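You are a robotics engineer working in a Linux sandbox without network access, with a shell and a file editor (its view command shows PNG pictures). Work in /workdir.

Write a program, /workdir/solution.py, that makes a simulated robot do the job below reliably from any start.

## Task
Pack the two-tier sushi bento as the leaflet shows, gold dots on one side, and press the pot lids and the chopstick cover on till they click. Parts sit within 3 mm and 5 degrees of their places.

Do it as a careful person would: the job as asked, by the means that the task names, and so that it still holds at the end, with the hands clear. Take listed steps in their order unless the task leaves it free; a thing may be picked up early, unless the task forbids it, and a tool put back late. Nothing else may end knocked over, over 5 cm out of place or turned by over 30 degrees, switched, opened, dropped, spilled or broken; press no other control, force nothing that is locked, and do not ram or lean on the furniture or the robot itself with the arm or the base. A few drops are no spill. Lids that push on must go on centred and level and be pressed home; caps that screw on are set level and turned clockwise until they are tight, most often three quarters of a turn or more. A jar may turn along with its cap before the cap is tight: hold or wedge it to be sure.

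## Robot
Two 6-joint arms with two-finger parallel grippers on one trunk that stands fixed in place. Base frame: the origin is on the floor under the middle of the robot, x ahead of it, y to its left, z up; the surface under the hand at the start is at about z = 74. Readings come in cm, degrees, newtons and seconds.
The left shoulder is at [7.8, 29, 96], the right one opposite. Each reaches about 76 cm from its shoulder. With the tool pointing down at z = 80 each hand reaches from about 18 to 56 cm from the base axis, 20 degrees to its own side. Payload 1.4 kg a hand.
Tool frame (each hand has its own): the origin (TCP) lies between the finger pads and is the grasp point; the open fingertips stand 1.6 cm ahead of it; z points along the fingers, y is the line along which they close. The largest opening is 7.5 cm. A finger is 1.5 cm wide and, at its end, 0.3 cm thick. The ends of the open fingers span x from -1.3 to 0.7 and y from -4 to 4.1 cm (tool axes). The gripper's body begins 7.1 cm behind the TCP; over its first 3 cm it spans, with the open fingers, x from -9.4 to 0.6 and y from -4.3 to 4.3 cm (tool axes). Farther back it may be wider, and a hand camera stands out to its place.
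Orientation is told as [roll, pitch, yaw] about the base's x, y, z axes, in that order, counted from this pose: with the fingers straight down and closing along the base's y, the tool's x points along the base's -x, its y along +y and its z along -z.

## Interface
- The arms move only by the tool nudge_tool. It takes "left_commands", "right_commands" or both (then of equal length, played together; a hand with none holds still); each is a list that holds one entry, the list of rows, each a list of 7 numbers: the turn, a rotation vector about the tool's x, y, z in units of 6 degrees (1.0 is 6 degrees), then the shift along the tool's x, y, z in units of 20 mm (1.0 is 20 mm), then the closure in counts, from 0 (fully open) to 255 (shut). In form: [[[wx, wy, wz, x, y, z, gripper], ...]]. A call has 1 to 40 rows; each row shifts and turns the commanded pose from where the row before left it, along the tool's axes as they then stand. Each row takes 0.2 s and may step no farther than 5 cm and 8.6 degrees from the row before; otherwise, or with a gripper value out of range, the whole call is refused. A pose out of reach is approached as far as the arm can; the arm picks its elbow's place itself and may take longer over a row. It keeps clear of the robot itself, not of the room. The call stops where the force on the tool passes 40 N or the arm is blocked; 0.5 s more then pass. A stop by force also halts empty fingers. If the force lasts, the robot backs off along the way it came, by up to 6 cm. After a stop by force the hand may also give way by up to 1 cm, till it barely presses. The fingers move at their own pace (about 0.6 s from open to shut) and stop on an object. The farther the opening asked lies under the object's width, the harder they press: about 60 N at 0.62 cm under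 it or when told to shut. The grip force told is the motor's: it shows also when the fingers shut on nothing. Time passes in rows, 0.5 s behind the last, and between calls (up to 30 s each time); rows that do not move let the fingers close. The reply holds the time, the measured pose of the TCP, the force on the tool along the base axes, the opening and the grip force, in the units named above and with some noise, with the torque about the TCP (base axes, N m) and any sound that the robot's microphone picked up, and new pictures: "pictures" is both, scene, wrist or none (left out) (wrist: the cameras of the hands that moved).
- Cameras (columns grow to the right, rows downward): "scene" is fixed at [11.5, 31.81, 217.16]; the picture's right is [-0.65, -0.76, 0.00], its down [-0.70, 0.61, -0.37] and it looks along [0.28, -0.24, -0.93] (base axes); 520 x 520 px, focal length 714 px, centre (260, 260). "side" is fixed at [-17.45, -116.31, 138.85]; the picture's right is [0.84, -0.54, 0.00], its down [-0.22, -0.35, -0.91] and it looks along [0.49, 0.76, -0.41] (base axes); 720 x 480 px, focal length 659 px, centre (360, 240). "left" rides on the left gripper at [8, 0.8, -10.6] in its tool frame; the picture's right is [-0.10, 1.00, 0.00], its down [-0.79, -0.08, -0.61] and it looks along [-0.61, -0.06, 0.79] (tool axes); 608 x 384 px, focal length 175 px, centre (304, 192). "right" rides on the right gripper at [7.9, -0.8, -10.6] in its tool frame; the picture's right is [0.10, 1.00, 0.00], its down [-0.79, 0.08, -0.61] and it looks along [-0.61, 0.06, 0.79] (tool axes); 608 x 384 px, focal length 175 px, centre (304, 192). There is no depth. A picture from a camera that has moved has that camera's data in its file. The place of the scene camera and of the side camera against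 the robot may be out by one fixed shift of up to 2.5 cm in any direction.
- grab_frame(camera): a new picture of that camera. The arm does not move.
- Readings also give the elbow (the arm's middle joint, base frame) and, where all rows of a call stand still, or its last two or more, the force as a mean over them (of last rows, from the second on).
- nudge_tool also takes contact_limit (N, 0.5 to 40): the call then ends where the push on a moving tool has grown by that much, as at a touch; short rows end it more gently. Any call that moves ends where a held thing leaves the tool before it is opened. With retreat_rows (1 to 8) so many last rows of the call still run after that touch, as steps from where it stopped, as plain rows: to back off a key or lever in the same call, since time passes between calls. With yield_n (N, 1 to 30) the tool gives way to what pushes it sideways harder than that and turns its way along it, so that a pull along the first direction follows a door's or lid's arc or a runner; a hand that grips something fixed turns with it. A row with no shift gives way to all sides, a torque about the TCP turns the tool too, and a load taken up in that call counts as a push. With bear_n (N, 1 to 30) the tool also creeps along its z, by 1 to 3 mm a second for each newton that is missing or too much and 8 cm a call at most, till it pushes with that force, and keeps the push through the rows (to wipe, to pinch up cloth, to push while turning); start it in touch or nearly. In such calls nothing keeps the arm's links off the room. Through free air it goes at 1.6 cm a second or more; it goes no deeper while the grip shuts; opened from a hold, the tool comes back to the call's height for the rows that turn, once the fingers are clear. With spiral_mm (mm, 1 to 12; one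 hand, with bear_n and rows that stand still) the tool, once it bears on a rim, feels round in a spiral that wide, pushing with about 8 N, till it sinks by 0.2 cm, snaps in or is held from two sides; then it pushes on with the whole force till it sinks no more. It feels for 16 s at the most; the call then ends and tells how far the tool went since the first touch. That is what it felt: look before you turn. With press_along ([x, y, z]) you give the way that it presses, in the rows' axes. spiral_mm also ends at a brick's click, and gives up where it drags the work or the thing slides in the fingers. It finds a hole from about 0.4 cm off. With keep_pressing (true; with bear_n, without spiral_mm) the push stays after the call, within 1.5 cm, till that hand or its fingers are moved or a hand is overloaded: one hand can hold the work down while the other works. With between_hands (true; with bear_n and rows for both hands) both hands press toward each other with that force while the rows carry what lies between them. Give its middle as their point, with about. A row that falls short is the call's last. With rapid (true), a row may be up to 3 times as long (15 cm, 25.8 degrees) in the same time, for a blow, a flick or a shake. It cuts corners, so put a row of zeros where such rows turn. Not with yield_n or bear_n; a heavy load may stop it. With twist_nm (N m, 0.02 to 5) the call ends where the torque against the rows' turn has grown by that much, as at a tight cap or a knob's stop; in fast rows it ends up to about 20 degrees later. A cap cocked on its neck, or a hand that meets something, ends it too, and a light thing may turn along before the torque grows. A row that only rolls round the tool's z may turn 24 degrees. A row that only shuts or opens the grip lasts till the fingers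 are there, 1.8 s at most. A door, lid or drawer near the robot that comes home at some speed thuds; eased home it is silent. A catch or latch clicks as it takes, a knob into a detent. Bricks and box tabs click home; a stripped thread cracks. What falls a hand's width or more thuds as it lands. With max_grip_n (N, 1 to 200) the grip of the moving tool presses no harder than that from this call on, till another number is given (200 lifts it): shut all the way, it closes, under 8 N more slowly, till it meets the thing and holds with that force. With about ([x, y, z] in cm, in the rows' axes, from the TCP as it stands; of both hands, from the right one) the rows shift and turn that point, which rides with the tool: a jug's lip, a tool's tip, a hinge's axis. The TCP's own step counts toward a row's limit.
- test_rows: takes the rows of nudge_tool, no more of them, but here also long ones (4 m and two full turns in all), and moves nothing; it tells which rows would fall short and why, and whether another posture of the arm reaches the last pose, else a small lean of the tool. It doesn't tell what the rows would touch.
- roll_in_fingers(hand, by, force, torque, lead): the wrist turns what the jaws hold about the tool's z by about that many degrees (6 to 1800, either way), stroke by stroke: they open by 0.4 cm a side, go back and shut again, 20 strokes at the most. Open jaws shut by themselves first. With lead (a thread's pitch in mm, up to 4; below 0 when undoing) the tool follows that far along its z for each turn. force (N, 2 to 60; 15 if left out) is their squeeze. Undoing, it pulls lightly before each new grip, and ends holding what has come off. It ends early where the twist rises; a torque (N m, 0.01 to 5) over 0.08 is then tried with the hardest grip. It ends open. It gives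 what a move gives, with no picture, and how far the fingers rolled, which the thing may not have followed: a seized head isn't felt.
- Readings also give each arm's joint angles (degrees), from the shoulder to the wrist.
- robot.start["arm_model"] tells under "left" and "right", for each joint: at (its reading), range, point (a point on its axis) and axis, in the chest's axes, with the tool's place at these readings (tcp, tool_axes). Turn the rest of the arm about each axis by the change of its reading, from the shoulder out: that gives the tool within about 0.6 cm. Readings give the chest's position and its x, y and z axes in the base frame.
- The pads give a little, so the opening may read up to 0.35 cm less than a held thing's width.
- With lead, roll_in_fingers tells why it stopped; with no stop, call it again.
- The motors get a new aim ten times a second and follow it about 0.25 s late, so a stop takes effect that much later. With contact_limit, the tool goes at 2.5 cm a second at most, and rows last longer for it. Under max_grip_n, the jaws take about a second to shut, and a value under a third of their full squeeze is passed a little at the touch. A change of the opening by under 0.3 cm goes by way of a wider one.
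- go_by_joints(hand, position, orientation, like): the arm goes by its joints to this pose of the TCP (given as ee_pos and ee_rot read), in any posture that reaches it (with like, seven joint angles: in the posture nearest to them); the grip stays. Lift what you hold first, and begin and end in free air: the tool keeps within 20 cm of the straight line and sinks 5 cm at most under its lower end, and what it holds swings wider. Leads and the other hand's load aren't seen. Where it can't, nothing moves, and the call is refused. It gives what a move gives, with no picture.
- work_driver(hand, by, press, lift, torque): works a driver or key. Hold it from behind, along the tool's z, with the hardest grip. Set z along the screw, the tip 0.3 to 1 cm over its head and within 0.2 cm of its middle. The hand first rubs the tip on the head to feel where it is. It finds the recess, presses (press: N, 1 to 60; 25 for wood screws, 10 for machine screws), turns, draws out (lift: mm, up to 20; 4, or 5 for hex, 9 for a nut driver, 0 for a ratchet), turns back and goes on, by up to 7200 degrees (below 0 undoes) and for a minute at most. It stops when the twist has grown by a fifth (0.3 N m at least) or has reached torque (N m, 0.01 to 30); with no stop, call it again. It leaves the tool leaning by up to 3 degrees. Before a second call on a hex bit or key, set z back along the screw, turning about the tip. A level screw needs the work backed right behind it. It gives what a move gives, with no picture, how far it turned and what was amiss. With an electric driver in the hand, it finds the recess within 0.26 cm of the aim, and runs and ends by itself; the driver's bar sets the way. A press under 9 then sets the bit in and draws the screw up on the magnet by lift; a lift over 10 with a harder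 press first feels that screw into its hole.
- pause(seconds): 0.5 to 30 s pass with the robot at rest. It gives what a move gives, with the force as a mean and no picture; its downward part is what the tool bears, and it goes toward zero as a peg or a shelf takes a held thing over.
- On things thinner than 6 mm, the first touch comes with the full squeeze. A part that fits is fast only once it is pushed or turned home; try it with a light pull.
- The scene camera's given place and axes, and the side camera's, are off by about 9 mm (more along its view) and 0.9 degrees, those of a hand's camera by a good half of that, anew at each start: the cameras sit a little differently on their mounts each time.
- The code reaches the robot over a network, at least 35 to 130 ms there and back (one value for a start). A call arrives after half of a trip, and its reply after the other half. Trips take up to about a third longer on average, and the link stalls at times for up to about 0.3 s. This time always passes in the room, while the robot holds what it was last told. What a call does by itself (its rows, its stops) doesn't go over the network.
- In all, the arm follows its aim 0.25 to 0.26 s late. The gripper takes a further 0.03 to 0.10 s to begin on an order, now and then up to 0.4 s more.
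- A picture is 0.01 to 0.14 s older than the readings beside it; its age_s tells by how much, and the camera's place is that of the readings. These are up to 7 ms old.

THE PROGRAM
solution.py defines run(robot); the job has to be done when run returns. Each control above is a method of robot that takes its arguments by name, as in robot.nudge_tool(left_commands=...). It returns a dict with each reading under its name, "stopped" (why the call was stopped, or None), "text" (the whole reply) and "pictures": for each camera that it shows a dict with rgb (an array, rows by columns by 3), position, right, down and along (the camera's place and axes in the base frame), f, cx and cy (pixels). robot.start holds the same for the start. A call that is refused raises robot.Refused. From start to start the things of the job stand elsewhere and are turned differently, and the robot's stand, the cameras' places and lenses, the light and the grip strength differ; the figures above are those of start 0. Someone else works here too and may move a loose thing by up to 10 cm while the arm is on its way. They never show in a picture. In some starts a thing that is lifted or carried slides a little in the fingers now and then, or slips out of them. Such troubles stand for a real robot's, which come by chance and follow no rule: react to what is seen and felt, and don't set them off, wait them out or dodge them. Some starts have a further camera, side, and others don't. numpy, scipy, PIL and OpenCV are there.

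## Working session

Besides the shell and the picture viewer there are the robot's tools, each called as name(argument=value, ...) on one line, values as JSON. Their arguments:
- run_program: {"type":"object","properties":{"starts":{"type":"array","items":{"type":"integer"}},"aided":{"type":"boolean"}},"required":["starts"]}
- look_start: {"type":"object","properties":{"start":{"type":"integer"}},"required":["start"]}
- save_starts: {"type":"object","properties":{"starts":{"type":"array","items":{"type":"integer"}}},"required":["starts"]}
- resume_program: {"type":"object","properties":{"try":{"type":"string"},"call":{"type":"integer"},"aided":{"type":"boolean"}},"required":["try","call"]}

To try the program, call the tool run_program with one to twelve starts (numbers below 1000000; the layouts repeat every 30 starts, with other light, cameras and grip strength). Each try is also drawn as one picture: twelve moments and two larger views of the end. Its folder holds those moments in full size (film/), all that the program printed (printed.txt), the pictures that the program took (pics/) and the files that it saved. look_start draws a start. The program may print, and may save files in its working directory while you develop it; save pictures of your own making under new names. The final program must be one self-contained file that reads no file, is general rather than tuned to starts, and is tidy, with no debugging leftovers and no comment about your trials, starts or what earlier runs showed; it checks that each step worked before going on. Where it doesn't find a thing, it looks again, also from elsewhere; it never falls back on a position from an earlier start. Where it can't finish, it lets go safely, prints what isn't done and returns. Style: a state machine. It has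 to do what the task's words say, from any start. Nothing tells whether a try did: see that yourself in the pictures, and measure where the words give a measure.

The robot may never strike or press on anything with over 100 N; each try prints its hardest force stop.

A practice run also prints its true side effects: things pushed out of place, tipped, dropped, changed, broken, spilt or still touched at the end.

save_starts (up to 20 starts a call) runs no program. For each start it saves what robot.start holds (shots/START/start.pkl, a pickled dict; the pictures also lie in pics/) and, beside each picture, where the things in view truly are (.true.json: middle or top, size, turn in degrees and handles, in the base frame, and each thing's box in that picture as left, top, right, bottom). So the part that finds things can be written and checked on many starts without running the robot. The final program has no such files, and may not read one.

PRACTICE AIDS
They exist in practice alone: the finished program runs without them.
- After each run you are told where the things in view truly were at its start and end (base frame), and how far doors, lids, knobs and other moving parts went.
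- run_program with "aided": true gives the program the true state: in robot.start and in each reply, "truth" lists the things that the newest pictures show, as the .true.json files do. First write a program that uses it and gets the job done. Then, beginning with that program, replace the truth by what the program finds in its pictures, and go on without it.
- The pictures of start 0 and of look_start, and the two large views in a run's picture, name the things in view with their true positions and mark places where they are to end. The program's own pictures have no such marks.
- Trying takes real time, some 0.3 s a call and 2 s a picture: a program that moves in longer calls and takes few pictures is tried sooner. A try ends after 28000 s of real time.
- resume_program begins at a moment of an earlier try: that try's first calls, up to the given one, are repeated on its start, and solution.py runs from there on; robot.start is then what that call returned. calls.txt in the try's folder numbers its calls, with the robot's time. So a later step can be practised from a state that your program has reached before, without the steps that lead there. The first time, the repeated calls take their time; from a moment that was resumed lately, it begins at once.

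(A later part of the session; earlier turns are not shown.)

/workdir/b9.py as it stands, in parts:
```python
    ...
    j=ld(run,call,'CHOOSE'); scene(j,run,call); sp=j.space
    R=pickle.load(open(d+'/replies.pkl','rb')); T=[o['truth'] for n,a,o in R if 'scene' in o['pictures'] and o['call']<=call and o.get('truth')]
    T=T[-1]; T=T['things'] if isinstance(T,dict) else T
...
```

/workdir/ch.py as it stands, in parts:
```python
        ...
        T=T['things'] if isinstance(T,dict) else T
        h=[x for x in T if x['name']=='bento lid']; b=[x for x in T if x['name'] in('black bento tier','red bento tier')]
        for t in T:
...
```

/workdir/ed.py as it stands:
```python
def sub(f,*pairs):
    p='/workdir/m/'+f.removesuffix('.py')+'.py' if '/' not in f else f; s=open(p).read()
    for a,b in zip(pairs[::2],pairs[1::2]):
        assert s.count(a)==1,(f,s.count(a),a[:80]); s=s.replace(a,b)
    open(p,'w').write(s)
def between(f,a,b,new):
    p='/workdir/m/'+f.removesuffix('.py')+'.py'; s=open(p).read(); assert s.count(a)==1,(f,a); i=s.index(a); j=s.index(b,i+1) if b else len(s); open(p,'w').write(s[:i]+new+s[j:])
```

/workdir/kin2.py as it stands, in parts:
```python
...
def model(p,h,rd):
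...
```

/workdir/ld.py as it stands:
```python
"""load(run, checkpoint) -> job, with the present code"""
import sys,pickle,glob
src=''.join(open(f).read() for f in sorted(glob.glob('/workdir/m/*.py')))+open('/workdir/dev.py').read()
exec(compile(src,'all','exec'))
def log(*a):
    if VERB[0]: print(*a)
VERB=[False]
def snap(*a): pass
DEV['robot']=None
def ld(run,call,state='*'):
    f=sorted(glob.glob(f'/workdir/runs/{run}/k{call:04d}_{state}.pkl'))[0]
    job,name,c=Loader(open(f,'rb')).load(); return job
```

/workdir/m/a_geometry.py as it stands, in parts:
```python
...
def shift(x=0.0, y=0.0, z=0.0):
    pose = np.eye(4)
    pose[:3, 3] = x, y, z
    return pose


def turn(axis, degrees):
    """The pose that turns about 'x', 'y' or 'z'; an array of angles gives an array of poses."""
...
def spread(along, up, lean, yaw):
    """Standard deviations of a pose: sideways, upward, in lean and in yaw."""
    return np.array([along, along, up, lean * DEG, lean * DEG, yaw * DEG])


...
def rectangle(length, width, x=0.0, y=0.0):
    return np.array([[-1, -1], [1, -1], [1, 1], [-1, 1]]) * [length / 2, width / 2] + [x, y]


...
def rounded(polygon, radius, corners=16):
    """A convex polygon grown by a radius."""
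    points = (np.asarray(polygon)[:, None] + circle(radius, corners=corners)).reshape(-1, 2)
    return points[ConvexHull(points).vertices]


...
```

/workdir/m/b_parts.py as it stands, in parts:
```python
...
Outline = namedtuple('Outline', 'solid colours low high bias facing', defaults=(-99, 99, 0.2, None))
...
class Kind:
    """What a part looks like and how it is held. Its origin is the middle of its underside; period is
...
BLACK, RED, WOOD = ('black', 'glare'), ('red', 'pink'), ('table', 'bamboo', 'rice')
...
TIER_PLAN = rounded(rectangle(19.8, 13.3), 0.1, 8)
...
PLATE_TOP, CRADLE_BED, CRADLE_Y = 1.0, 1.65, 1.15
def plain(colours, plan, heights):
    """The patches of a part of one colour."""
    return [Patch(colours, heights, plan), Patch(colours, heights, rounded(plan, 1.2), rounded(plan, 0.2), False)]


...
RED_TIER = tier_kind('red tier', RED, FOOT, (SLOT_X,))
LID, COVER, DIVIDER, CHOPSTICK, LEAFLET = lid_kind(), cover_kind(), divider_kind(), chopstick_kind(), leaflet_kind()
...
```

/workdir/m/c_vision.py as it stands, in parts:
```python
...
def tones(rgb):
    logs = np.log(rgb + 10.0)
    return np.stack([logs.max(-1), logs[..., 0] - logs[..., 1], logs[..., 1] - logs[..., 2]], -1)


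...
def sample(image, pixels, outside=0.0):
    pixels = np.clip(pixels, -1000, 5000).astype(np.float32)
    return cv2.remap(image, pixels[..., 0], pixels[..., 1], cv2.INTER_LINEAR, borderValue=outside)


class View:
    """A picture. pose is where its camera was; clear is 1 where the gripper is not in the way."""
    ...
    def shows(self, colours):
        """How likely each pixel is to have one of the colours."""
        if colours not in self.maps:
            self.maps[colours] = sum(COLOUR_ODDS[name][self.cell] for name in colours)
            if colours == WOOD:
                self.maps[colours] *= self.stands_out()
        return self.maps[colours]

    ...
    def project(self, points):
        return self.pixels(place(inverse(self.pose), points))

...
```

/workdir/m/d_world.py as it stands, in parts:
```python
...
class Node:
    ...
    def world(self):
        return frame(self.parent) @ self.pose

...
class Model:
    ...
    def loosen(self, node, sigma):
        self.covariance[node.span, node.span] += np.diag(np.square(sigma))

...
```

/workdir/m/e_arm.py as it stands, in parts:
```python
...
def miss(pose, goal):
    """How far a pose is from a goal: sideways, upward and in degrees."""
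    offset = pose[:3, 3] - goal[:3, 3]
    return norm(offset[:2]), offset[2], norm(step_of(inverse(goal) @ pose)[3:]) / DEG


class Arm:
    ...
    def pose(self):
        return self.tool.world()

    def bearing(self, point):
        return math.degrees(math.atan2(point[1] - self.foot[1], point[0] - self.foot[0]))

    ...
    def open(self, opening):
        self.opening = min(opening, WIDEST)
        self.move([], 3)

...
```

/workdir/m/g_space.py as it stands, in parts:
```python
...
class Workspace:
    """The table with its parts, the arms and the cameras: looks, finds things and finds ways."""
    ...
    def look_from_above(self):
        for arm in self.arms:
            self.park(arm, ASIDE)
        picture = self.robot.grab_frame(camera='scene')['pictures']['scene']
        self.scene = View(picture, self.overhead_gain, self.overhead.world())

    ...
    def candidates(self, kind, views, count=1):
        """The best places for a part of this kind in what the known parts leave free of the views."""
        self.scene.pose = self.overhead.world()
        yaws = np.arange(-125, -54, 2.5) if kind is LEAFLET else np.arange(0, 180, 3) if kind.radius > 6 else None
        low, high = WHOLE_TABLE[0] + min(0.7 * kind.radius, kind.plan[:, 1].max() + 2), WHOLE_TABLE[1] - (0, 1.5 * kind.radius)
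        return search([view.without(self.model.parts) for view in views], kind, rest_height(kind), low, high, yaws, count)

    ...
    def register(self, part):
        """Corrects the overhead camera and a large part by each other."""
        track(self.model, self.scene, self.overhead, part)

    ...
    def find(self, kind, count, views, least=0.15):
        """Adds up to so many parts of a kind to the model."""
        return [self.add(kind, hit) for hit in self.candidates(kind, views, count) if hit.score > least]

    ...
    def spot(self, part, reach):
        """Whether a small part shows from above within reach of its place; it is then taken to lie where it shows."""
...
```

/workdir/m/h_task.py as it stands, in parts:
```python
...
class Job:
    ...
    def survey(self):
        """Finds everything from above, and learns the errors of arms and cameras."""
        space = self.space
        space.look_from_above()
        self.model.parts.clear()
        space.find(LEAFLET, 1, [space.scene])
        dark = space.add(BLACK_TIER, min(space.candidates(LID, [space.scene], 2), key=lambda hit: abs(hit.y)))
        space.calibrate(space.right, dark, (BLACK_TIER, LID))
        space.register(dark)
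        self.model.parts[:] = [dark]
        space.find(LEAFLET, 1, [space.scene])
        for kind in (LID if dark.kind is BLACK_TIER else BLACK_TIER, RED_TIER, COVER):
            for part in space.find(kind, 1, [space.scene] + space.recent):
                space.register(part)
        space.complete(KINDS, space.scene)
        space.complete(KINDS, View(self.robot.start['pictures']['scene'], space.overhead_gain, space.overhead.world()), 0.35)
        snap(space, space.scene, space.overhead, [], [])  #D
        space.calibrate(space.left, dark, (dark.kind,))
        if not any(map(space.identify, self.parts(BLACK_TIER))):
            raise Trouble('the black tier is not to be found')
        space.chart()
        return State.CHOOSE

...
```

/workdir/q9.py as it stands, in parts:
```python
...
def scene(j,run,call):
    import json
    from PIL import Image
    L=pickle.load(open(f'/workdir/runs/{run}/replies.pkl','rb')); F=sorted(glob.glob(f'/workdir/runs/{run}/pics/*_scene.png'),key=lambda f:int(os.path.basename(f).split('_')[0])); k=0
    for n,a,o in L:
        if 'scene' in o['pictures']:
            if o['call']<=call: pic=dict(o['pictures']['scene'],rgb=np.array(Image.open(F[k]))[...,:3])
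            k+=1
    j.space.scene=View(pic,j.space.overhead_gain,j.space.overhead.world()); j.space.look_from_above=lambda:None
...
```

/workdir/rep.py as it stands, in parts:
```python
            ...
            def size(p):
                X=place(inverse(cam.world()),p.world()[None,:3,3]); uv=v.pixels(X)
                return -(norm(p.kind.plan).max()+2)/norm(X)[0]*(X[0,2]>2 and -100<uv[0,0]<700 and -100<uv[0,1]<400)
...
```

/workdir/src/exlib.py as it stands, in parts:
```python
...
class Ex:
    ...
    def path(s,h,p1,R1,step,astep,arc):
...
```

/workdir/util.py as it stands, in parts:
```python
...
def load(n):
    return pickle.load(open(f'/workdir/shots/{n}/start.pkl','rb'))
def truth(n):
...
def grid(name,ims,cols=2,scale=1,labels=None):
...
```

```bash
cd /workdir && export OMP_NUM_THREADS=1 && python - <<'E'
from ed import sub
sub('g_space','''        """The tool's pose with its shut fingers at this point on top of a part, and with room to draw back so far."""''',
'''        """The tool's pose with its shut fingers at this point on top of a part, and with room to draw back so far.
        Their backs, on the camera's side, are too smooth to drag it."""''',
'''        back = shift(*turn('z', arm.bearing(point))[:3, 0] * -spare)
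''','''        costs += np.where(-tools[:, 2, 0] > 0.54, np.inf, 20 * np.maximum(-tools[:, 2, 0] - 0.42, 0))
        back = shift(*turn('z', arm.bearing(point))[:3, 0] * -spare)
''')
sub('h_task','''            expected = part.pose = shift(*(arm.pose() - before)[:2, 3]) @ expected
''','''            if miss(arm.pose(), tool)[1] < -1.1:
                self.model.loosen(part, spread(1.5, 0, 0, 5))
                space.bad_poses.append(self.target)
                break
            expected = part.pose = shift(*(arm.pose() - before)[:2, 3]) @ expected
''','''        if not part.kind.large:
            space.look_from_above()
            space.spot(part, 3)
''','''        space.look_from_above()
        if part.kind.large:
            space.register(part)
        else:
            space.spot(part, 3)
''')
E
cat > /tmp/dark.py <<'E'
import sys,json,os
from ld import *
from PIL import Image
def scene_of(d,name):
    p=json.load(open(f'{d}/pics/{name}.json')); p['rgb']=np.array(Image.open(f'{d}/pics/{name}.png'))[...,:3]; return p
class R: pass
for n in sorted(map(int,os.listdir('shots')))[int(sys.argv[1])::2]:
    st=pickle.load(open(f'shots/{n}/start.pkl','rb')); r=R(); r.start=st
    s=Workspace(r); s.scene=View(st['pictures']['scene'],s.overhead_gain,s.overhead.world())
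    T=json.load(open(f'shots/{n}/pics/000_scene.true.json')); T=T['things'] if isinstance(T,dict) else T
    tr={t['name']:t['centre'] for t in T}
    s.find(LEAFLET,1,[s.scene])
    o=[]
    for kind,names in ((LID,('black bento tier','bento lid')),(RED_TIER,('red bento tier',))):
        for h in s.candidates(kind,[s.scene],4 if kind is LID else 1):
            w=[k for k in names if k in tr and math.dist(tr[k][:2],h[1:3])<4]
            o.append('%s %.2f'%(w[0][:7] if w else '(%d,%d)'%h[1:3],h.score))
    print(n,' | '.join(o),flush=True)
E
(python /tmp/dark.py 0 > /tmp/c0.txt 2>&1 & python /tmp/dark.py 1 > /tmp/c1.txt 2>&1; wait); cat /tmp/c0.txt /tmp/c1.txt | sort -n | cut -c1-110
```

```text
0 black b 0.71 | (46,2) 0.56 | (41,-24) 0.54 | (74,-82) 0.51 | red ben 0.85
1 bento l 0.93 | black b 0.90 | (41,-57) 0.44 | (41,-69) 0.37 | red ben 0.87
2 black b 0.90 | (43,27) 0.58 | (46,-52) 0.55 | (51,31) 0.46 | red ben 0.88
3 black b 0.74 | bento l 0.55 | (46,-30) 0.34 | (24,-18) 0.30 | red ben 0.52
4 black b 0.66 | bento l 0.49 | (45,-26) 0.42 | (34,-27) 0.40 | red ben 0.75
5 bento l 0.89 | (40,-28) 0.59 | (38,17) 0.56 | (52,-13) 0.54 | red ben 0.93
6 black b 0.94 | (42,-48) 0.50 | (38,32) 0.35 | (37,-27) 0.34 | red ben 0.78
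7 bento l 0.64 | (24,13) 0.50 | (42,-29) 0.43 | black b 0.40 | red ben 0.84
8 black b 0.93 | bento l 0.74 | (49,31) 0.55 | (59,32) 0.41 | red ben 0.92
9 black b 0.82 | (24,-12) 0.33 | (44,-16) 0.32 | (42,-39) 0.32 | red ben 0.73
10 black b 0.91 | (53,19) 0.55 | (41,14) 0.55 | (24,-33) 0.51 | red ben 0.86
11 (58,-21) 0.59 | (49,-12) 0.57 | (57,25) 0.56 | (46,20) 0.53 | (56,-37) 0.77
12 black b 0.75 | bento l 0.56 | (53,26) 0.56 | (43,21) 0.55 | red ben 0.90
13 black b 0.93 | bento l 0.88 | (37,15) 0.53 | (34,32) 0.49 | red ben 0.88
14 bento l 0.87 | black b 0.71 | (33,24) 0.58 | (37,-28) 0.50 | red ben 0.93
15 bento l 0.77 | black b 0.66 | (33,-28) 0.46 | (40,-59) 0.34 | red ben 0.91
16 bento l 0.89 | black b 0.61 | (51,-5) 0.43 | (43,-5) 0.34 | red ben 0.84
17 black b 0.89 | bento l 0.59 | (40,-66) 0.40 | (41,-43) 0.38 | red ben 0.87
18 black b 0.94 | bento l 0.92 | (32,-60) 0.58 | (37,27) 0.53 | red ben 0.92
19 black b 0.86 | (59,23) 0.56 | (47,16) 0.55 | (31,-58) 0.43 | red ben 0.64
20 black b 0.70 | (66,-45) 0.56 | (39,-43) 0.49 | (50,-36) 0.45 | (55,-59) 0.27
21 black b 0.72 | bento l 0.64 | (61,-39) 0.49 | (50,-37) 0.40 | red ben 0.62
22 black b 0.90 | bento l 0.65 | (56,29) 0.57 | (45,22) 0.54 | red ben 0.86
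23 black b 0.88 | (29,18) 0.54 | (27,-13) 0.50 | (46,-19) 0.35 | (54,-30) 0.70
24 bento l 0.89 | black b 0.60 | (46,-21) 0.58 | (47,-44) 0.35 | red ben 0.87
25 bento l 0.83 | (56,-8) 0.56 | (60,18) 0.53 | (48,13) 0.51 | red ben 0.88
26 (46,-33) 0.72 | (24,-53) 0.42 | (45,-22) 0.36 | (24,7) 0.33 | (61,-68) 0.83
27 bento l 0.66 | black b 0.62 | (53,31) 0.59 | (59,-13) 0.46 | red ben 0.69
28 bento l 0.93 | black b 0.74 | (37,-73) 0.67 | (36,-62) 0.53 | red ben 0.90
29 bento l 0.75 | black b 0.70 | (31,-17) 0.52 | (24,18) 0.45 | red ben 0.92
30 bento l 0.82 | black b 0.76 | (38,29) 0.58 | (24,-14) 0.53 | red ben 0.87
31 black b 0.71 | (66,-37) 0.59 | (24,-47) 0.47 | (43,-33) 0.43 | red ben 0.38
32 black b 0.80 | (24,28) 0.55 | (24,-9) 0.49 | (24,-20) 0.42 | red ben 0.72
33 black b 0.72 | bento l 0.66 | (27,12) 0.56 | (34,-25) 0.52 | red ben 0.91
34 (41,-15) 0.69 | (40,-27) 0.37 | (42,-4) 0.35 | bento l 0.30 | (52,-38) 0.54
35 bento l 0.89 | (52,-20) 0.60 | (41,16) 0.55 | (42,25) 0.52 | red ben 0.93
36 black b 0.92 | bento l 0.55 | (47,-57) 0.45 | (38,32) 0.40 | red ben 0.67
37 black b 0.93 | bento l 0.88 | (29,-69) 0.67 | (34,-86) 0.50 | red ben 0.85
38 (41,-15) 0.92 | (44,30) 0.57 | bento l 0.54 | (44,-53) 0.50 | (54,-42) 0.92
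39 black b 0.83 | bento l 0.77 | (25,14) 0.54 | (29,-19) 0.53 | red ben 0.81
40 black b 0.63 | (24,7) 0.57 | bento l 0.53 | (31,-30) 0.45 | red ben 0.85
42 bento l 0.89 | black b 0.88 | (30,-65) 0.63 | (43,13) 0.57 | red ben 0.89
43 bento l 0.92 | black b 0.59 | (42,-31) 0.58 | (31,15) 0.51 | red ben 0.94
44 black b 0.81 | (24,-18) 0.44 | (42,-35) 0.34 | (40,-12) 0.30 | red ben 0.70
45 black b 0.91 | bento l 0.88 | (26,-66) 0.59 | (31,-84) 0.52 | red ben 0.91
50 black b 0.48 | (30,-33) 0.46 | (24,4) 0.42 | (38,-36) 0.33 | red ben 0.89
51 bento l 0.86 | black b 0.72 | (51,-12) 0.51 | (43,-9) 0.33 | red ben 0.87
52 black b 0.91 | bento l 0.83 | (41,25) 0.56 | (50,29) 0.51 | red ben 0.93
53 black b 0.78 | (24,29) 0.44 | (24,-15) 0.37 | (43,-19) 0.36 | red ben 0.47
54 bento l 0.91 | (45,-38) 0.62 | (53,-26) 0.56 | (45,-47) 0.33 | red ben 0.90
55 black b 0.57 | bento l 0.57 | (58,23) 0.52 | (55,-16) 0.47 | red ben 0.85
56 black b 0.89 | bento l 0.69 | (36,17) 0.56 | (44,18) 0.49 | red ben 0.86
57 bento l 0.70 | (65,-10) 0.65 | (40,-10) 0.62 | (56,24) 0.58 | red ben 0.94
58 bento l 0.73 | (24,14) 0.45 | (24,-61) 0.45 | black b 0.43 | red ben 0.63
60 black b 0.77 | (24,-1) 0.42 | (24,11) 0.42 | (24,-19) 0.38 | red ben 0.58
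61 bento l 0.93 | black b 0.88 | (32,-67) 0.67 | (38,-80) 0.44 | red ben 0.93
62 black b 0.89 | bento l 0.76 | (40,32) 0.56 | (24,-43) 0.50 | red ben 0.94
63 black b 0.87 | (24,23) 0.38 | (50,-10) 0.37 | (24,8) 0.37 | red ben 0.69
64 bento l 0.85 | (27,15) 0.56 | black b 0.46 | (37,-24) 0.37 | red ben 0.76
65 bento l 0.92 | black b 0.61 | (37,17) 0.57 | (41,-30) 0.56 | red ben 0.93
```

```bash
cd /workdir && export OMP_NUM_THREADS=1 && cat > /tmp/dark2.py <<'E'
import sys,json,os
from ld import *
from PIL import Image
def scene_of(f):
    p=json.load(open(f[:-3]+'json')); p['rgb']=np.array(Image.open(f))[...,:3]; return p
class R: pass
runs={}
for r in sorted(glob.glob('runs/03[235]_start*')): runs[int(r.split('start')[1])]=r
base=LID.patches[:]
for n in sorted(runs)[int(sys.argv[1])::2]:
    L=pickle.load(open(runs[n]+'/replies.pkl','rb')); st=L[0][2]
    F=sorted(glob.glob(runs[n]+'/pics/*_scene.png'),key=lambda f:int(os.path.basename(f).split('_')[0]))
    pics=[o['pictures']['scene'] for _,_,o in L if 'scene' in o['pictures']][:2]
    for p,f in zip(pics,F): p['rgb']=np.array(Image.open(f))[...,:3]
    r=R(); r.start=st
    s=Workspace(r); s.scene=View(pics[1],s.overhead_gain,s.overhead.world())
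    T=st['truth']; T=T['things'] if isinstance(T,dict) else T
    tr={t['name']:t['centre'] for t in T}
    s.find(LEAFLET,1,[s.scene])
    o=[]
    for power in (1,3):
        LID.patches=base[:1]+base[1:]*power
        for h in s.candidates(LID,[s.scene],3):
            w=[k for k in ('black bento tier','bento lid') if k in tr and math.dist(tr[k][:2],h[1:3])<4]
            o.append('%s %.2f'%(w[0][-3:] if w else '(%d,%d)'%h[1:3],h.score))
        o.append('||')
    print(n,' '.join(o),flush=True)
E
(python /tmp/dark2.py 0 > /tmp/c0.txt 2>&1 & python /tmp/dark2.py 1 > /tmp/c1.txt 2>&1; wait); cat /tmp/c0.txt /tmp/c1.txt | sort -n | cut -c1-110
```

```text
1 lid 0.93 ier 0.90 (53,-9) 0.35 || lid 0.92 ier 0.78 (77,-86) 0.23 ||
2 lid 0.93 ier 0.90 (55,-12) 0.36 || lid 0.92 ier 0.78 (55,-12) 0.23 ||
3 ier 0.74 (46,-30) 0.34 (24,-18) 0.30 || ier 0.63 (46,-30) 0.20 (24,-18) 0.19 ||
5 ier 0.93 lid 0.89 (42,-13) 0.34 || ier 0.92 lid 0.89 (27,-63) 0.22 ||
7 lid 0.46 ier 0.40 (44,-29) 0.35 || lid 0.43 ier 0.29 (36,-17) 0.21 ||
8 ier 0.93 lid 0.91 (42,-2) 0.35 || lid 0.91 ier 0.87 (42,-2) 0.22 ||
10 ier 0.91 lid 0.87 (42,-33) 0.35 || ier 0.84 lid 0.84 (24,-62) 0.25 ||
13 ier 0.93 lid 0.88 (41,-39) 0.36 || ier 0.91 lid 0.88 (49,-17) 0.23 ||
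14 ier 0.88 lid 0.86 (44,-15) 0.32 || lid 0.85 ier 0.85 (44,-15) 0.21 ||
15 lid 0.92 ier 0.90 (45,-34) 0.36 || lid 0.91 ier 0.80 (40,-59) 0.22 ||
16 ier 0.91 lid 0.89 (44,-30) 0.34 || lid 0.89 ier 0.88 (48,-5) 0.22 ||
18 ier 0.94 lid 0.91 (55,-3) 0.35 || lid 0.91 ier 0.90 (55,-3) 0.22 ||
19 ier 0.87 lid 0.84 (38,-34) 0.32 || ier 0.82 lid 0.76 (37,-11) 0.20 ||
20 lid 0.92 ier 0.90 (37,-37) 0.37 || lid 0.91 ier 0.77 (36,-60) 0.22 ||
21 lid 0.93 ier 0.90 (45,-36) 0.35 || lid 0.92 ier 0.78 (39,-61) 0.23 ||
22 ier 0.89 lid 0.87 (43,-1) 0.34 || lid 0.87 ier 0.83 (34,-51) 0.22 ||
23 ier 0.43 (36,-8) 0.29 (41,-20) 0.24 || ier 0.39 (36,-8) 0.24 (34,-28) 0.22 ||
24 ier 0.92 lid 0.89 (47,-44) 0.35 || ier 0.89 lid 0.88 (44,-68) 0.21 ||
25 (51,-13) 0.91 lid 0.87 (49,-24) 0.35 || (51,-13) 0.87 lid 0.87 (41,-48) 0.22 ||
26 (46,-35) 0.42 (38,-33) 0.30 lid 0.29 || (46,-35) 0.31 lid 0.27 (38,-33) 0.22 ||
27 ier 0.87 lid 0.78 (24,25) 0.36 || ier 0.79 lid 0.77 (39,-5) 0.21 ||
28 lid 0.93 ier 0.87 (43,-21) 0.37 || lid 0.92 ier 0.69 (52,0) 0.22 ||
29 ier 0.83 lid 0.75 (43,-30) 0.40 || ier 0.75 lid 0.73 (46,-7) 0.21 ||
30 ier 0.75 lid 0.68 (24,-14) 0.53 || ier 0.70 lid 0.67 (24,-14) 0.32 ||
33 ier 0.81 lid 0.67 (24,-4) 0.36 || ier 0.67 lid 0.64 (40,-57) 0.21 ||
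34 (41,-16) 0.44 lid 0.33 (33,-16) 0.28 || (41,-12) 0.31 lid 0.29 (41,-24) 0.20 ||
36 ier 0.93 lid 0.88 (38,-2) 0.33 || ier 0.88 lid 0.88 (30,-52) 0.22 ||
39 ier 0.88 lid 0.76 (25,-19) 0.44 || ier 0.80 lid 0.76 (25,-19) 0.30 ||
41 ier 0.86 lid 0.83 (42,-2) 0.32 || ier 0.86 lid 0.83 (42,-2) 0.22 ||
46 ier 0.92 lid 0.89 (45,-32) 0.36 || lid 0.89 ier 0.87 (78,-86) 0.24 ||
47 lid 0.90 ier 0.89 (45,-43) 0.36 || lid 0.89 ier 0.80 (37,-66) 0.21 ||
48 ier 0.94 lid 0.90 (80,-86) 0.51 || ier 0.91 lid 0.90 (80,-86) 0.35 ||
49 ier 0.40 (28,-26) 0.29 lid 0.27 || ier 0.30 lid 0.26 (28,-26) 0.23 ||
58 ier 0.43 (24,7) 0.38 (24,-5) 0.31 || ier 0.32 lid 0.24 (24,11) 0.24 ||
59 ier 0.81 (47,-29) 0.41 (24,-21) 0.39 || ier 0.63 lid 0.30 (24,-21) 0.24 ||
```

```bash
cd /workdir && export OMP_NUM_THREADS=1 && cat > /tmp/dark3.py <<'E'
import sys,json,os
from ld import *
from PIL import Image
from util import grid
class R: pass
runs={}
for r in sorted(glob.glob('runs/03[235]_start*')): runs[int(r.split('start')[1])]=r
ims=[]
for n in (7,23,26,34,49,58):
    L=pickle.load(open(runs[n]+'/replies.pkl','rb')); st=L[0][2]
    F=sorted(glob.glob(runs[n]+'/pics/*_scene.png'),key=lambda f:int(os.path.basename(f).split('_')[0]))
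    pics=[o['pictures']['scene'] for _,_,o in L if 'scene' in o['pictures']][:2]
    for p,f in zip(pics,F): p['rgb']=np.array(Image.open(f))[...,:3]
    r=R(); r.start=st
    s=Workspace(r); v=View(pics[1],s.overhead_gain,s.overhead.world())
    T=st['truth']; T=T['things'] if isinstance(T,dict) else T
    tr={t['name']:np.array(t['centre']) for t in T}
    c=v.project(((tr['black bento tier']+tr['bento lid'])/2)[None])[0].astype(int); x,y=np.clip(c-110,0,300)
    ims+= [np.clip(v.rgb,0,255).astype(np.uint8)[y:y+220,x:x+220], np.dstack([v.shows(('black',)),v.shows(('glare',)),v.shows(('white',))])[y:y+220,x:x+220].__mul__(255).astype(np.uint8)]
    for k in ('black bento tier','bento lid'):
        P=v.project(tr[k]+np.array([[a,b,-1] for a in (-3,3) for b in (-5,5)]))
        print(n,k[-4:],tones(sample(v.rgb,P[None]))[0].round(2).tolist())
grid('a',ims,4,1.5)
E
python /tmp/dark3.py
```

```text
7 tier [[5.059999942779541, -0.03999999910593033, -0.05000000074505806], [4.989999771118164, -0.029999999329447746, -0.05000000074505806], [5.059999942779541, -0.019999999552965164, -0.05999999865889549], [4.900000095367432, -0.05000000074505806, -0.05000000074505806]]
7  lid [[5.0, -0.03999999910593033, -0.05000000074505806], [4.829999923706055, -0.029999999329447746, -0.05000000074505806], [4.710000038146973, -0.03999999910593033, -0.05000000074505806], [4.690000057220459, -0.019999999552965164, -0.05000000074505806]]
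23 tier [[2.690000057220459, 0.07000000029802322, 0.029999999329447746], [3.809999942779541, 0.009999999776482582, 0.009999999776482582], [4.889999866485596, -0.009999999776482582, 0.009999999776482582], [4.909999847412109, 0.009999999776482582, -0.0]]
23  lid [[5.090000152587891, 0.17000000178813934, 0.15000000596046448], [4.75, 0.009999999776482582, -0.019999999552965164], [5.039999961853027, 0.20000000298023224, 0.1899999976158142], [4.980000019073486, 0.009999999776482582, 0.0]]
26 tier [[4.510000228881836, -0.019999999552965164, -0.05000000074505806], [4.96999979019165, -0.019999999552965164, -0.05999999865889549], [5.099999904632568, -0.029999999329447746, -0.05000000074505806], [5.050000190734863, -0.029999999329447746, -0.05000000074505806]]
26  lid [[5.119999885559082, -0.019999999552965164, -0.05000000074505806], [4.170000076293945, -0.0, -0.03999999910593033], [4.869999885559082, -0.019999999552965164, -0.05000000074505806], [4.880000114440918, -0.009999999776482582, -0.05000000074505806]]
34 tier [[4.949999809265137, -0.03999999910593033, -0.05999999865889549], [4.989999771118164, -0.03999999910593033, -0.05999999865889549], [3.690000057220459, 0.3100000023841858, 0.27000001072883606], [3.4000000953674316, 0.3199999928474426, 0.36000001430511475]]
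34  lid [[5.03000020980835, -0.03999999910593033, -0.05999999865889549], [4.349999904632568, -0.029999999329447746, -0.05999999865889549], [4.190000057220459, 0.07999999821186066, 0.029999999329447746], [4.690000057220459, 0.12999999523162842, 0.10000000149011612]]
49 tier [[4.420000076293945, -0.019999999552965164, -0.029999999329447746], [4.900000095367432, -0.019999999552965164, -0.05000000074505806], [5.090000152587891, -0.029999999329447746, -0.05000000074505806], [5.090000152587891, -0.029999999329447746, -0.05000000074505806]]
49  lid [[5.130000114440918, -0.029999999329447746, -0.05000000074505806], [5.110000133514404, -0.03999999910593033, -0.05000000074505806], [4.989999771118164, -0.019999999552965164, -0.05000000074505806], [4.840000152587891, -0.029999999329447746, -0.05000000074505806]]
58 tier [[3.8499999046325684, -0.009999999776482582, -0.0], [4.039999961853027, -0.029999999329447746, -0.05999999865889549], [5.070000171661377, -0.029999999329447746, -0.07000000029802322], [5.130000114440918, -0.029999999329447746, -0.05999999865889549]]
58  lid [[5.199999809265137, -0.029999999329447746, -0.05999999865889549], [5.199999809265137, -0.029999999329447746, -0.05999999865889549], [5.099999904632568, -0.029999999329447746, -0.05999999865889549], [4.760000228881836, -0.029999999329447746, -0.05999999865889549]]
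```

View /workdir/v/a.png

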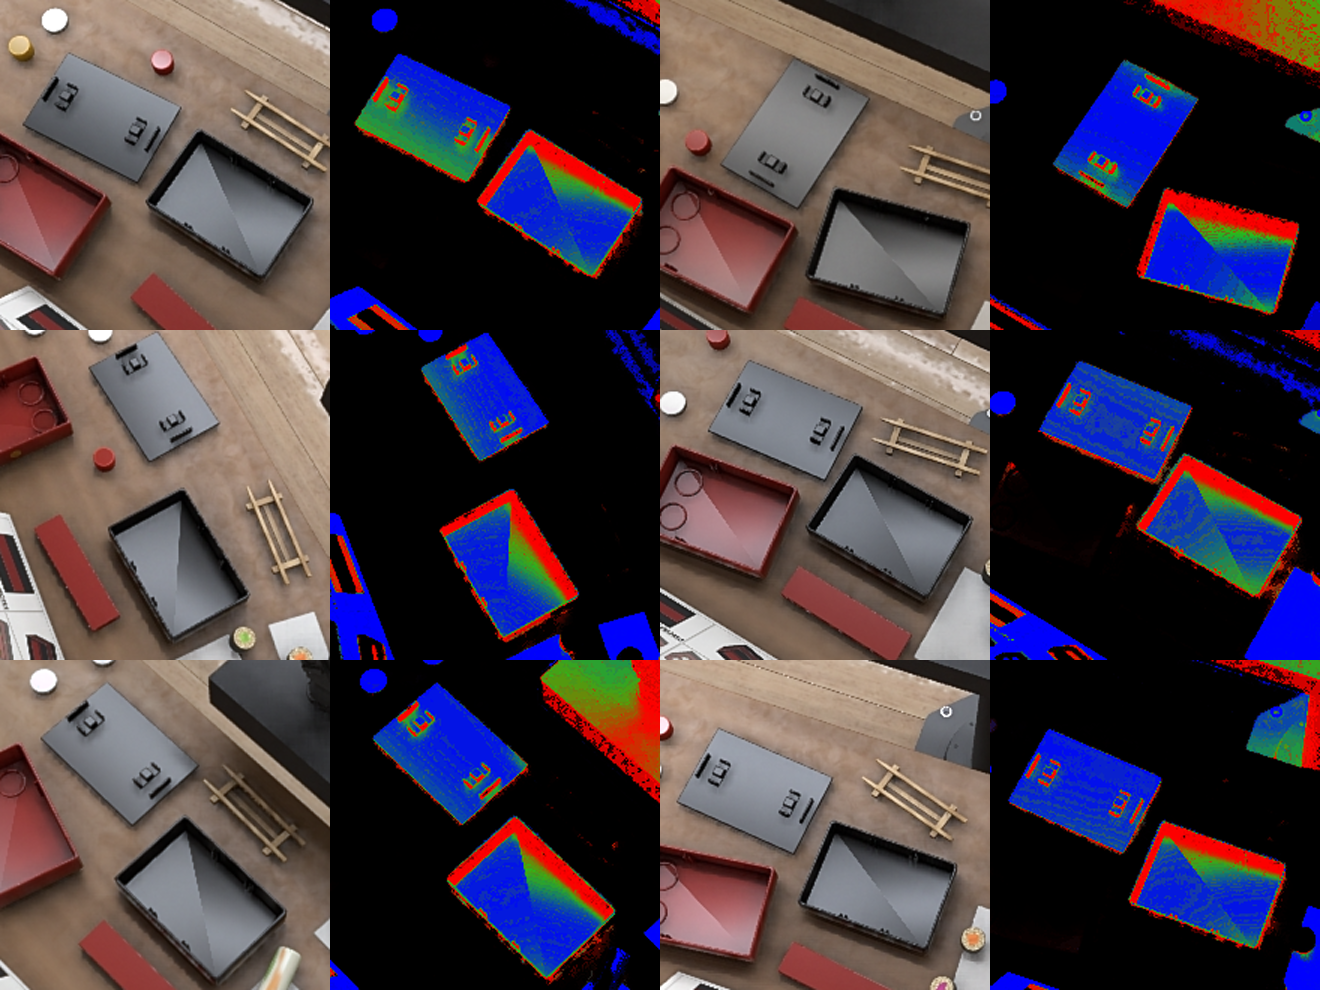

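```bash
cd /workdir && export OMP_NUM_THREADS=1 && python - <<'E'
from ed import sub
sub('b_parts','''Out of sight, it counts as much as its credit.
Patch = namedtuple('Patch', 'colours heights area hole wanted credit', defaults=(None, True, 0.0))''',
'''Out of sight, it counts as much as its credit.
Patch = namedtuple('Patch', 'colours heights area hole wanted credit weight', defaults=(None, True, 0.0, 1))''',
'''    """The patches of a part of one colour."""
    return [Patch(colours, heights, plan), Patch(colours, heights, rounded(plan, 1.2), rounded(plan, 0.2), False)]
''','''    """The patches of a part of one colour. Black may shine white, and is then told from the board by its size."""
    colours, weight = (BLACK + ('white',), 3) if colours is BLACK else (colours, 1)
    return [Patch(colours, heights, plan),
            Patch(colours, heights, rounded(plan, 1.2), rounded(plan, 0.2), wanted=False, weight=weight)]
''')
sub('c_vision','score = score * agreement / np.maximum(seen, 0.6)','score = score * (agreement / np.maximum(seen, 0.6)) ** patch.weight')
E
sed -i 's/for power in (1,3):/for K in (LID,BLACK_TIER,RED_TIER,COVER):/; /LID.patches=base/d; s/s.candidates(LID,\[s.scene\],3)/s.candidates(K,[s.scene],3 if K is LID else 2 if K is not RED_TIER else 1)/; s/for k in (.black bento tier.,.bento lid.) if/for k in ("black bento tier","bento lid","red bento tier") if/' /tmp/dark2.py
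(python /tmp/dark2.py 0 > /tmp/c0.txt 2>&1 & python /tmp/dark2.py 1 > /tmp/c1.txt 2>&1; wait); cat /tmp/c0.txt /tmp/c1.txt | sort -n | cut -c1-130
```

```text
1 lid 0.92 ier 0.78 (57,14) 0.42 || ier 0.86 lid 0.77 || ier 0.87 || (66,-21) 0.90 (65,-36) 0.52 ||
2 lid 0.92 ier 0.78 (60,9) 0.35 || lid 0.86 ier 0.85 || ier 0.88 || (67,-23) 0.89 (69,-55) 0.53 ||
3 lid 0.88 ier 0.76 (49,16) 0.34 || ier 0.88 lid 0.85 || ier 0.52 || (60,-17) 0.91 (50,-45) 0.57 ||
5 ier 0.92 lid 0.89 (47,0) 0.29 || ier 0.84 lid 0.80 || ier 0.93 || (57,-24) 0.91 (55,-41) 0.55 ||
7 lid 0.84 ier 0.50 (56,22) 0.34 || ier 0.87 lid 0.83 || ier 0.83 || (63,-12) 0.93 (56,-44) 0.50 ||
8 lid 0.92 ier 0.87 (49,20) 0.35 || ier 0.88 lid 0.84 || ier 0.93 || (59,-13) 0.92 (56,-33) 0.52 ||
10 ier 0.83 lid 0.42 (47,-1) 0.34 || ier 0.84 (47,2) 0.63 || ier 0.90 || (57,-23) 0.89 (52,-39) 0.52 ||
13 ier 0.91 lid 0.88 (56,7) 0.36 || ier 0.83 lid 0.81 || ier 0.87 || (60,-28) 0.88 (54,-53) 0.50 ||
14 lid 0.92 ier 0.87 (50,2) 0.32 || ier 0.88 lid 0.83 || ier 0.93 || (59,-27) 0.95 (57,-43) 0.52 ||
15 lid 0.92 ier 0.81 (51,16) 0.39 || ier 0.89 lid 0.80 || ier 0.91 || (57,-22) 0.90 (57,-38) 0.54 ||
16 lid 0.90 ier 0.88 (55,17) 0.39 || ier 0.82 lid 0.78 || ier 0.85 || (64,-15) 0.87 (63,-33) 0.49 ||
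18 lid 0.92 ier 0.90 (58,5) 0.39 || ier 0.88 lid 0.83 || ier 0.92 || (67,-17) 0.93 ier 0.53 ||
19 ier 0.82 lid 0.62 (44,-2) 0.34 || ier 0.79 lid 0.61 || ier 0.80 || (51,-20) 0.87 (55,-43) 0.52 ||
20 lid 0.91 ier 0.77 (48,-3) 0.37 || ier 0.85 lid 0.76 || ier 0.87 || (59,-28) 0.86 (55,-46) 0.49 ||
21 lid 0.93 ier 0.77 (52,-5) 0.34 || ier 0.88 lid 0.81 || ier 0.92 || (58,-26) 0.93 (55,-57) 0.51 ||
22 lid 0.87 ier 0.83 (50,18) 0.26 || ier 0.79 lid 0.75 || ier 0.87 || (58,-12) 0.90 (53,-44) 0.51 ||
23 (34,-28) 0.90 ier 0.81 (55,27) 0.30 || (45,-7) 0.86 (35,-27) 0.77 || (54,-30) 0.69 || (58,-6) 0.97 (49,-29) 0.50 ||
24 ier 0.89 lid 0.89 (57,-10) 0.39 || ier 0.85 lid 0.79 || ier 0.87 || (62,-34) 0.90 ier 0.51 ||
25 (51,-13) 0.87 lid 0.87 (55,19) 0.32 || (50,-14) 0.79 lid 0.75 || ier 0.87 || (64,-15) 0.89 (56,-33) 0.52 ||
26 lid 0.72 (46,-33) 0.46 (53,0) 0.34 || ier 0.85 lid 0.82 || (61,-68) 0.83 || (61,-39) 0.89 (70,-71) 0.54 ||
27 ier 0.79 (32,-42) 0.35 (44,15) 0.25 || ier 0.76 lid 0.34 || ier 0.80 || (55,-18) 0.86 (48,-34) 0.50 ||
28 lid 0.93 ier 0.69 (58,11) 0.41 || ier 0.88 lid 0.76 || ier 0.90 || (66,-10) 0.93 ier 0.52 ||
29 lid 0.91 ier 0.83 (50,14) 0.34 || ier 0.90 lid 0.88 || ier 0.93 || (61,-17) 0.94 (55,-33) 0.52 ||
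30 lid 0.92 ier 0.83 (61,21) 0.40 || ier 0.86 lid 0.86 || ier 0.88 || (64,-10) 0.94 (64,-25) 0.51 ||
33 lid 0.89 ier 0.73 (54,12) 0.34 || ier 0.91 lid 0.89 || ier 0.90 || (63,-22) 0.94 (57,-42) 0.51 ||
34 lid 0.72 (41,-16) 0.42 (49,15) 0.35 || lid 0.76 (42,-15) 0.72 || (52,-38) 0.51 || (56,-14) 0.92 (47,-38) 0.56 ||
36 ier 0.88 lid 0.88 (45,9) 0.35 || ier 0.84 lid 0.79 || ier 0.88 || (56,-19) 0.88 ier 0.50 ||
39 lid 0.93 ier 0.82 (25,-19) 0.31 || ier 0.90 lid 0.87 || ier 0.80 || (62,-27) 0.95 (52,-52) 0.53 ||
41 ier 0.86 lid 0.83 (48,22) 0.28 || ier 0.75 lid 0.68 || ier 0.75 || (56,-13) 0.84 (47,-38) 0.48 ||
46 lid 0.90 ier 0.88 (60,15) 0.39 || ier 0.88 lid 0.78 || ier 0.88 || (65,-16) 0.91 (66,-42) 0.53 ||
47 lid 0.90 ier 0.79 (53,-9) 0.36 || ier 0.84 lid 0.77 || ier 0.86 || (60,-32) 0.92 (59,-63) 0.51 ||
48 lid 0.92 ier 0.91 (55,20) 0.39 || ier 0.87 lid 0.80 || ier 0.89 || (65,-15) 0.89 ier 0.54 ||
49 lid 0.88 ier 0.56 (41,8) 0.34 || ier 0.85 lid 0.78 || ier 0.85 || (50,-22) 0.91 (44,-52) 0.51 ||
58 lid 0.85 ier 0.60 (57,10) 0.41 || ier 0.86 lid 0.85 || ier 0.63 || (66,-11) 0.90 ier 0.55 ||
59 lid 0.93 ier 0.64 (57,14) 0.34 || ier 0.88 lid 0.87 || ier 0.91 || (64,-17) 0.93 (56,-49) 0.53 ||
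```

```bash
cd /workdir && export OMP_NUM_THREADS=1 && python - <<'E'
from ed import sub
sub('b_parts','''    """The patches of a part of one colour. Black may shine white, and is then told from the board by its size."""
    colours, weight = (BLACK + ('white',), 3) if colours is BLACK else (colours, 1)
    return [Patch(colours, heights, plan),
            Patch(colours, heights, rounded(plan, 1.2), rounded(plan, 0.2), wanted=False, weight=weight)]
''','''    """The patches of a part of one colour."""
    return [Patch(colours, heights, plan), Patch(colours, heights, rounded(plan, 1.2), rounded(plan, 0.2), False)]


def glossy(heights, *matt):
    """The patches of a black tier or lid, which may shine white but for a piece of it."""
    whole, around = plain(BLACK, TIER_PLAN, heights)
    return [whole._replace(colours=BLACK + ('white',)), around._replace(weight=3), Patch(BLACK, heights[-1:], *matt, weight=0.4)]
''','''    return Kind(name, 360, blocks, outlines, plain(colours, TIER_PLAN, (base, top)), grasps, 45, dot)''',
'''    patches = plain(RED, TIER_PLAN, (base, top)) if colours is RED else glossy((base, top), TIER_PLAN, rectangle(19, 12.5))
    return Kind(name, 360, blocks, outlines, patches, grasps, 45, dot)''',
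'''    return Kind('lid', 180, blocks, [Outline(plate, BLACK, PLATE_TOP - 0.1)], plain(BLACK, TIER_PLAN, (PLATE_TOP,)),
                grasps, 45)''','''    patches = glossy((PLATE_TOP,), rectangle(13.6, 4), rectangle(10.4, 5))
    return Kind('lid', 180, blocks, [Outline(plate, BLACK, PLATE_TOP - 0.1)], patches, grasps, 45)''',
'''Out of sight, it counts as much as its credit.
''','''Out of sight, it counts as much as its credit. The
# score of a place is the product of how well the patches agree, each to the power of its weight.
''')
sub('c_vision','score = score * (agreement / np.maximum(seen, 0.6)) ** patch.weight','score = score * np.maximum(agreement / np.maximum(seen, 0.6), 0) ** patch.weight')
E
sed -i 's/for K in (LID,BLACK_TIER,RED_TIER,COVER):/for K in (LID,BLACK_TIER):/; s/3 if K is LID else 2 if K is not RED_TIER else 1/3/; s/h\[1:3\])<4/h[1:3])<7/' /tmp/dark2.py
(python /tmp/dark2.py 0 > /tmp/c0.txt 2>&1 & python /tmp/dark2.py 1 > /tmp/c1.txt 2>&1; wait); cat /tmp/c0.txt /tmp/c1.txt | sort -n | cut -c1-130
```

```text
1 lid 0.91 ier 0.78 (59,3) 0.31 || ier 0.74 lid 0.56 (54,-8) 0.24 ||
2 lid 0.92 ier 0.78 (60,-1) 0.30 || ier 0.71 lid 0.60 (25,27) 0.22 ||
3 lid 0.64 ier 0.62 (48,6) 0.36 || ier 0.73 lid 0.46 (50,6) 0.35 ||
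5 ier 0.91 lid 0.88 (42,-13) 0.19 || ier 0.63 lid 0.55 (42,-13) 0.15 ||
7 lid 0.78 ier 0.44 (52,11) 0.42 || ier 0.74 lid 0.57 (44,-28) 0.33 ||
8 lid 0.91 ier 0.87 (47,19) 0.31 || ier 0.72 lid 0.59 (48,14) 0.24 ||
10 lid 0.88 ier 0.84 (24,-61) 0.31 || ier 0.68 lid 0.61 (42,-11) 0.24 ||
13 ier 0.90 lid 0.87 (56,0) 0.22 || ier 0.59 lid 0.57 (53,2) 0.18 ||
14 lid 0.90 ier 0.86 (44,-15) 0.20 || ier 0.63 lid 0.57 (44,-16) 0.17 ||
15 lid 0.92 ier 0.81 (49,10) 0.32 || ier 0.71 lid 0.55 (48,10) 0.29 ||
16 lid 0.88 ier 0.88 (57,16) 0.25 || ier 0.59 lid 0.55 (48,-5) 0.20 ||
18 lid 0.91 ier 0.90 (57,13) 0.30 || ier 0.69 lid 0.58 (55,-2) 0.24 ||
19 ier 0.81 lid 0.74 (90,9) 0.35 || ier 0.60 lid 0.48 (43,4) 0.23 ||
20 lid 0.91 ier 0.78 (50,5) 0.33 || ier 0.75 lid 0.55 (47,7) 0.22 ||
21 lid 0.92 ier 0.78 (50,-3) 0.31 || ier 0.75 lid 0.60 (47,-13) 0.28 ||
22 lid 0.86 ier 0.82 (43,-1) 0.17 || ier 0.60 lid 0.51 (41,-1) 0.14 ||
23 lid 0.78 ier 0.47 (47,-3) 0.31 || ier 0.66 lid 0.41 (42,-19) 0.22 ||
24 ier 0.89 lid 0.88 (58,-3) 0.28 || ier 0.64 lid 0.55 (57,-7) 0.27 ||
25 lid 0.85 ier 0.85 (53,-2) 0.19 || ier 0.61 lid 0.53 (52,-2) 0.15 ||
26 lid 0.74 (44,-37) 0.47 (50,-16) 0.35 || ier 0.75 lid 0.51 (51,-12) 0.32 ||
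27 lid 0.79 ier 0.77 (24,-53) 0.25 || ier 0.58 lid 0.51 (24,-53) 0.21 ||
28 lid 0.93 ier 0.70 (55,24) 0.31 || ier 0.75 lid 0.56 (56,16) 0.28 ||
29 lid 0.89 ier 0.80 (51,7) 0.26 || ier 0.74 lid 0.59 (52,0) 0.22 ||
30 lid 0.89 ier 0.77 (24,-14) 0.34 || ier 0.64 lid 0.56 (25,-14) 0.28 ||
33 lid 0.87 ier 0.72 (51,7) 0.29 || ier 0.80 lid 0.63 (50,-11) 0.24 ||
34 lid 0.67 ier 0.42 (47,0) 0.40 || ier 0.64 lid 0.54 (50,6) 0.32 ||
36 lid 0.87 ier 0.87 (45,17) 0.25 || ier 0.63 lid 0.56 (39,-2) 0.18 ||
39 lid 0.91 ier 0.80 (25,-19) 0.23 || ier 0.73 lid 0.58 (26,-19) 0.22 ||
41 ier 0.83 lid 0.79 (42,-2) 0.18 || ier 0.53 lid 0.48 (42,-2) 0.15 ||
46 lid 0.89 ier 0.87 (58,14) 0.28 || ier 0.68 lid 0.56 (49,-7) 0.22 ||
47 lid 0.89 ier 0.79 (53,-2) 0.28 || ier 0.66 lid 0.55 (50,-5) 0.21 ||
48 ier 0.91 lid 0.91 (82,-84) 0.34 || ier 0.64 lid 0.56 (80,-85) 0.29 ||
49 lid 0.77 ier 0.44 (41,2) 0.44 || ier 0.69 lid 0.46 (44,2) 0.28 ||
58 lid 0.69 ier 0.43 ier 0.42 || ier 0.70 lid 0.52 (51,0) 0.27 ||
59 lid 0.76 ier 0.62 (54,7) 0.37 || ier 0.74 lid 0.53 (55,4) 0.24 ||
```

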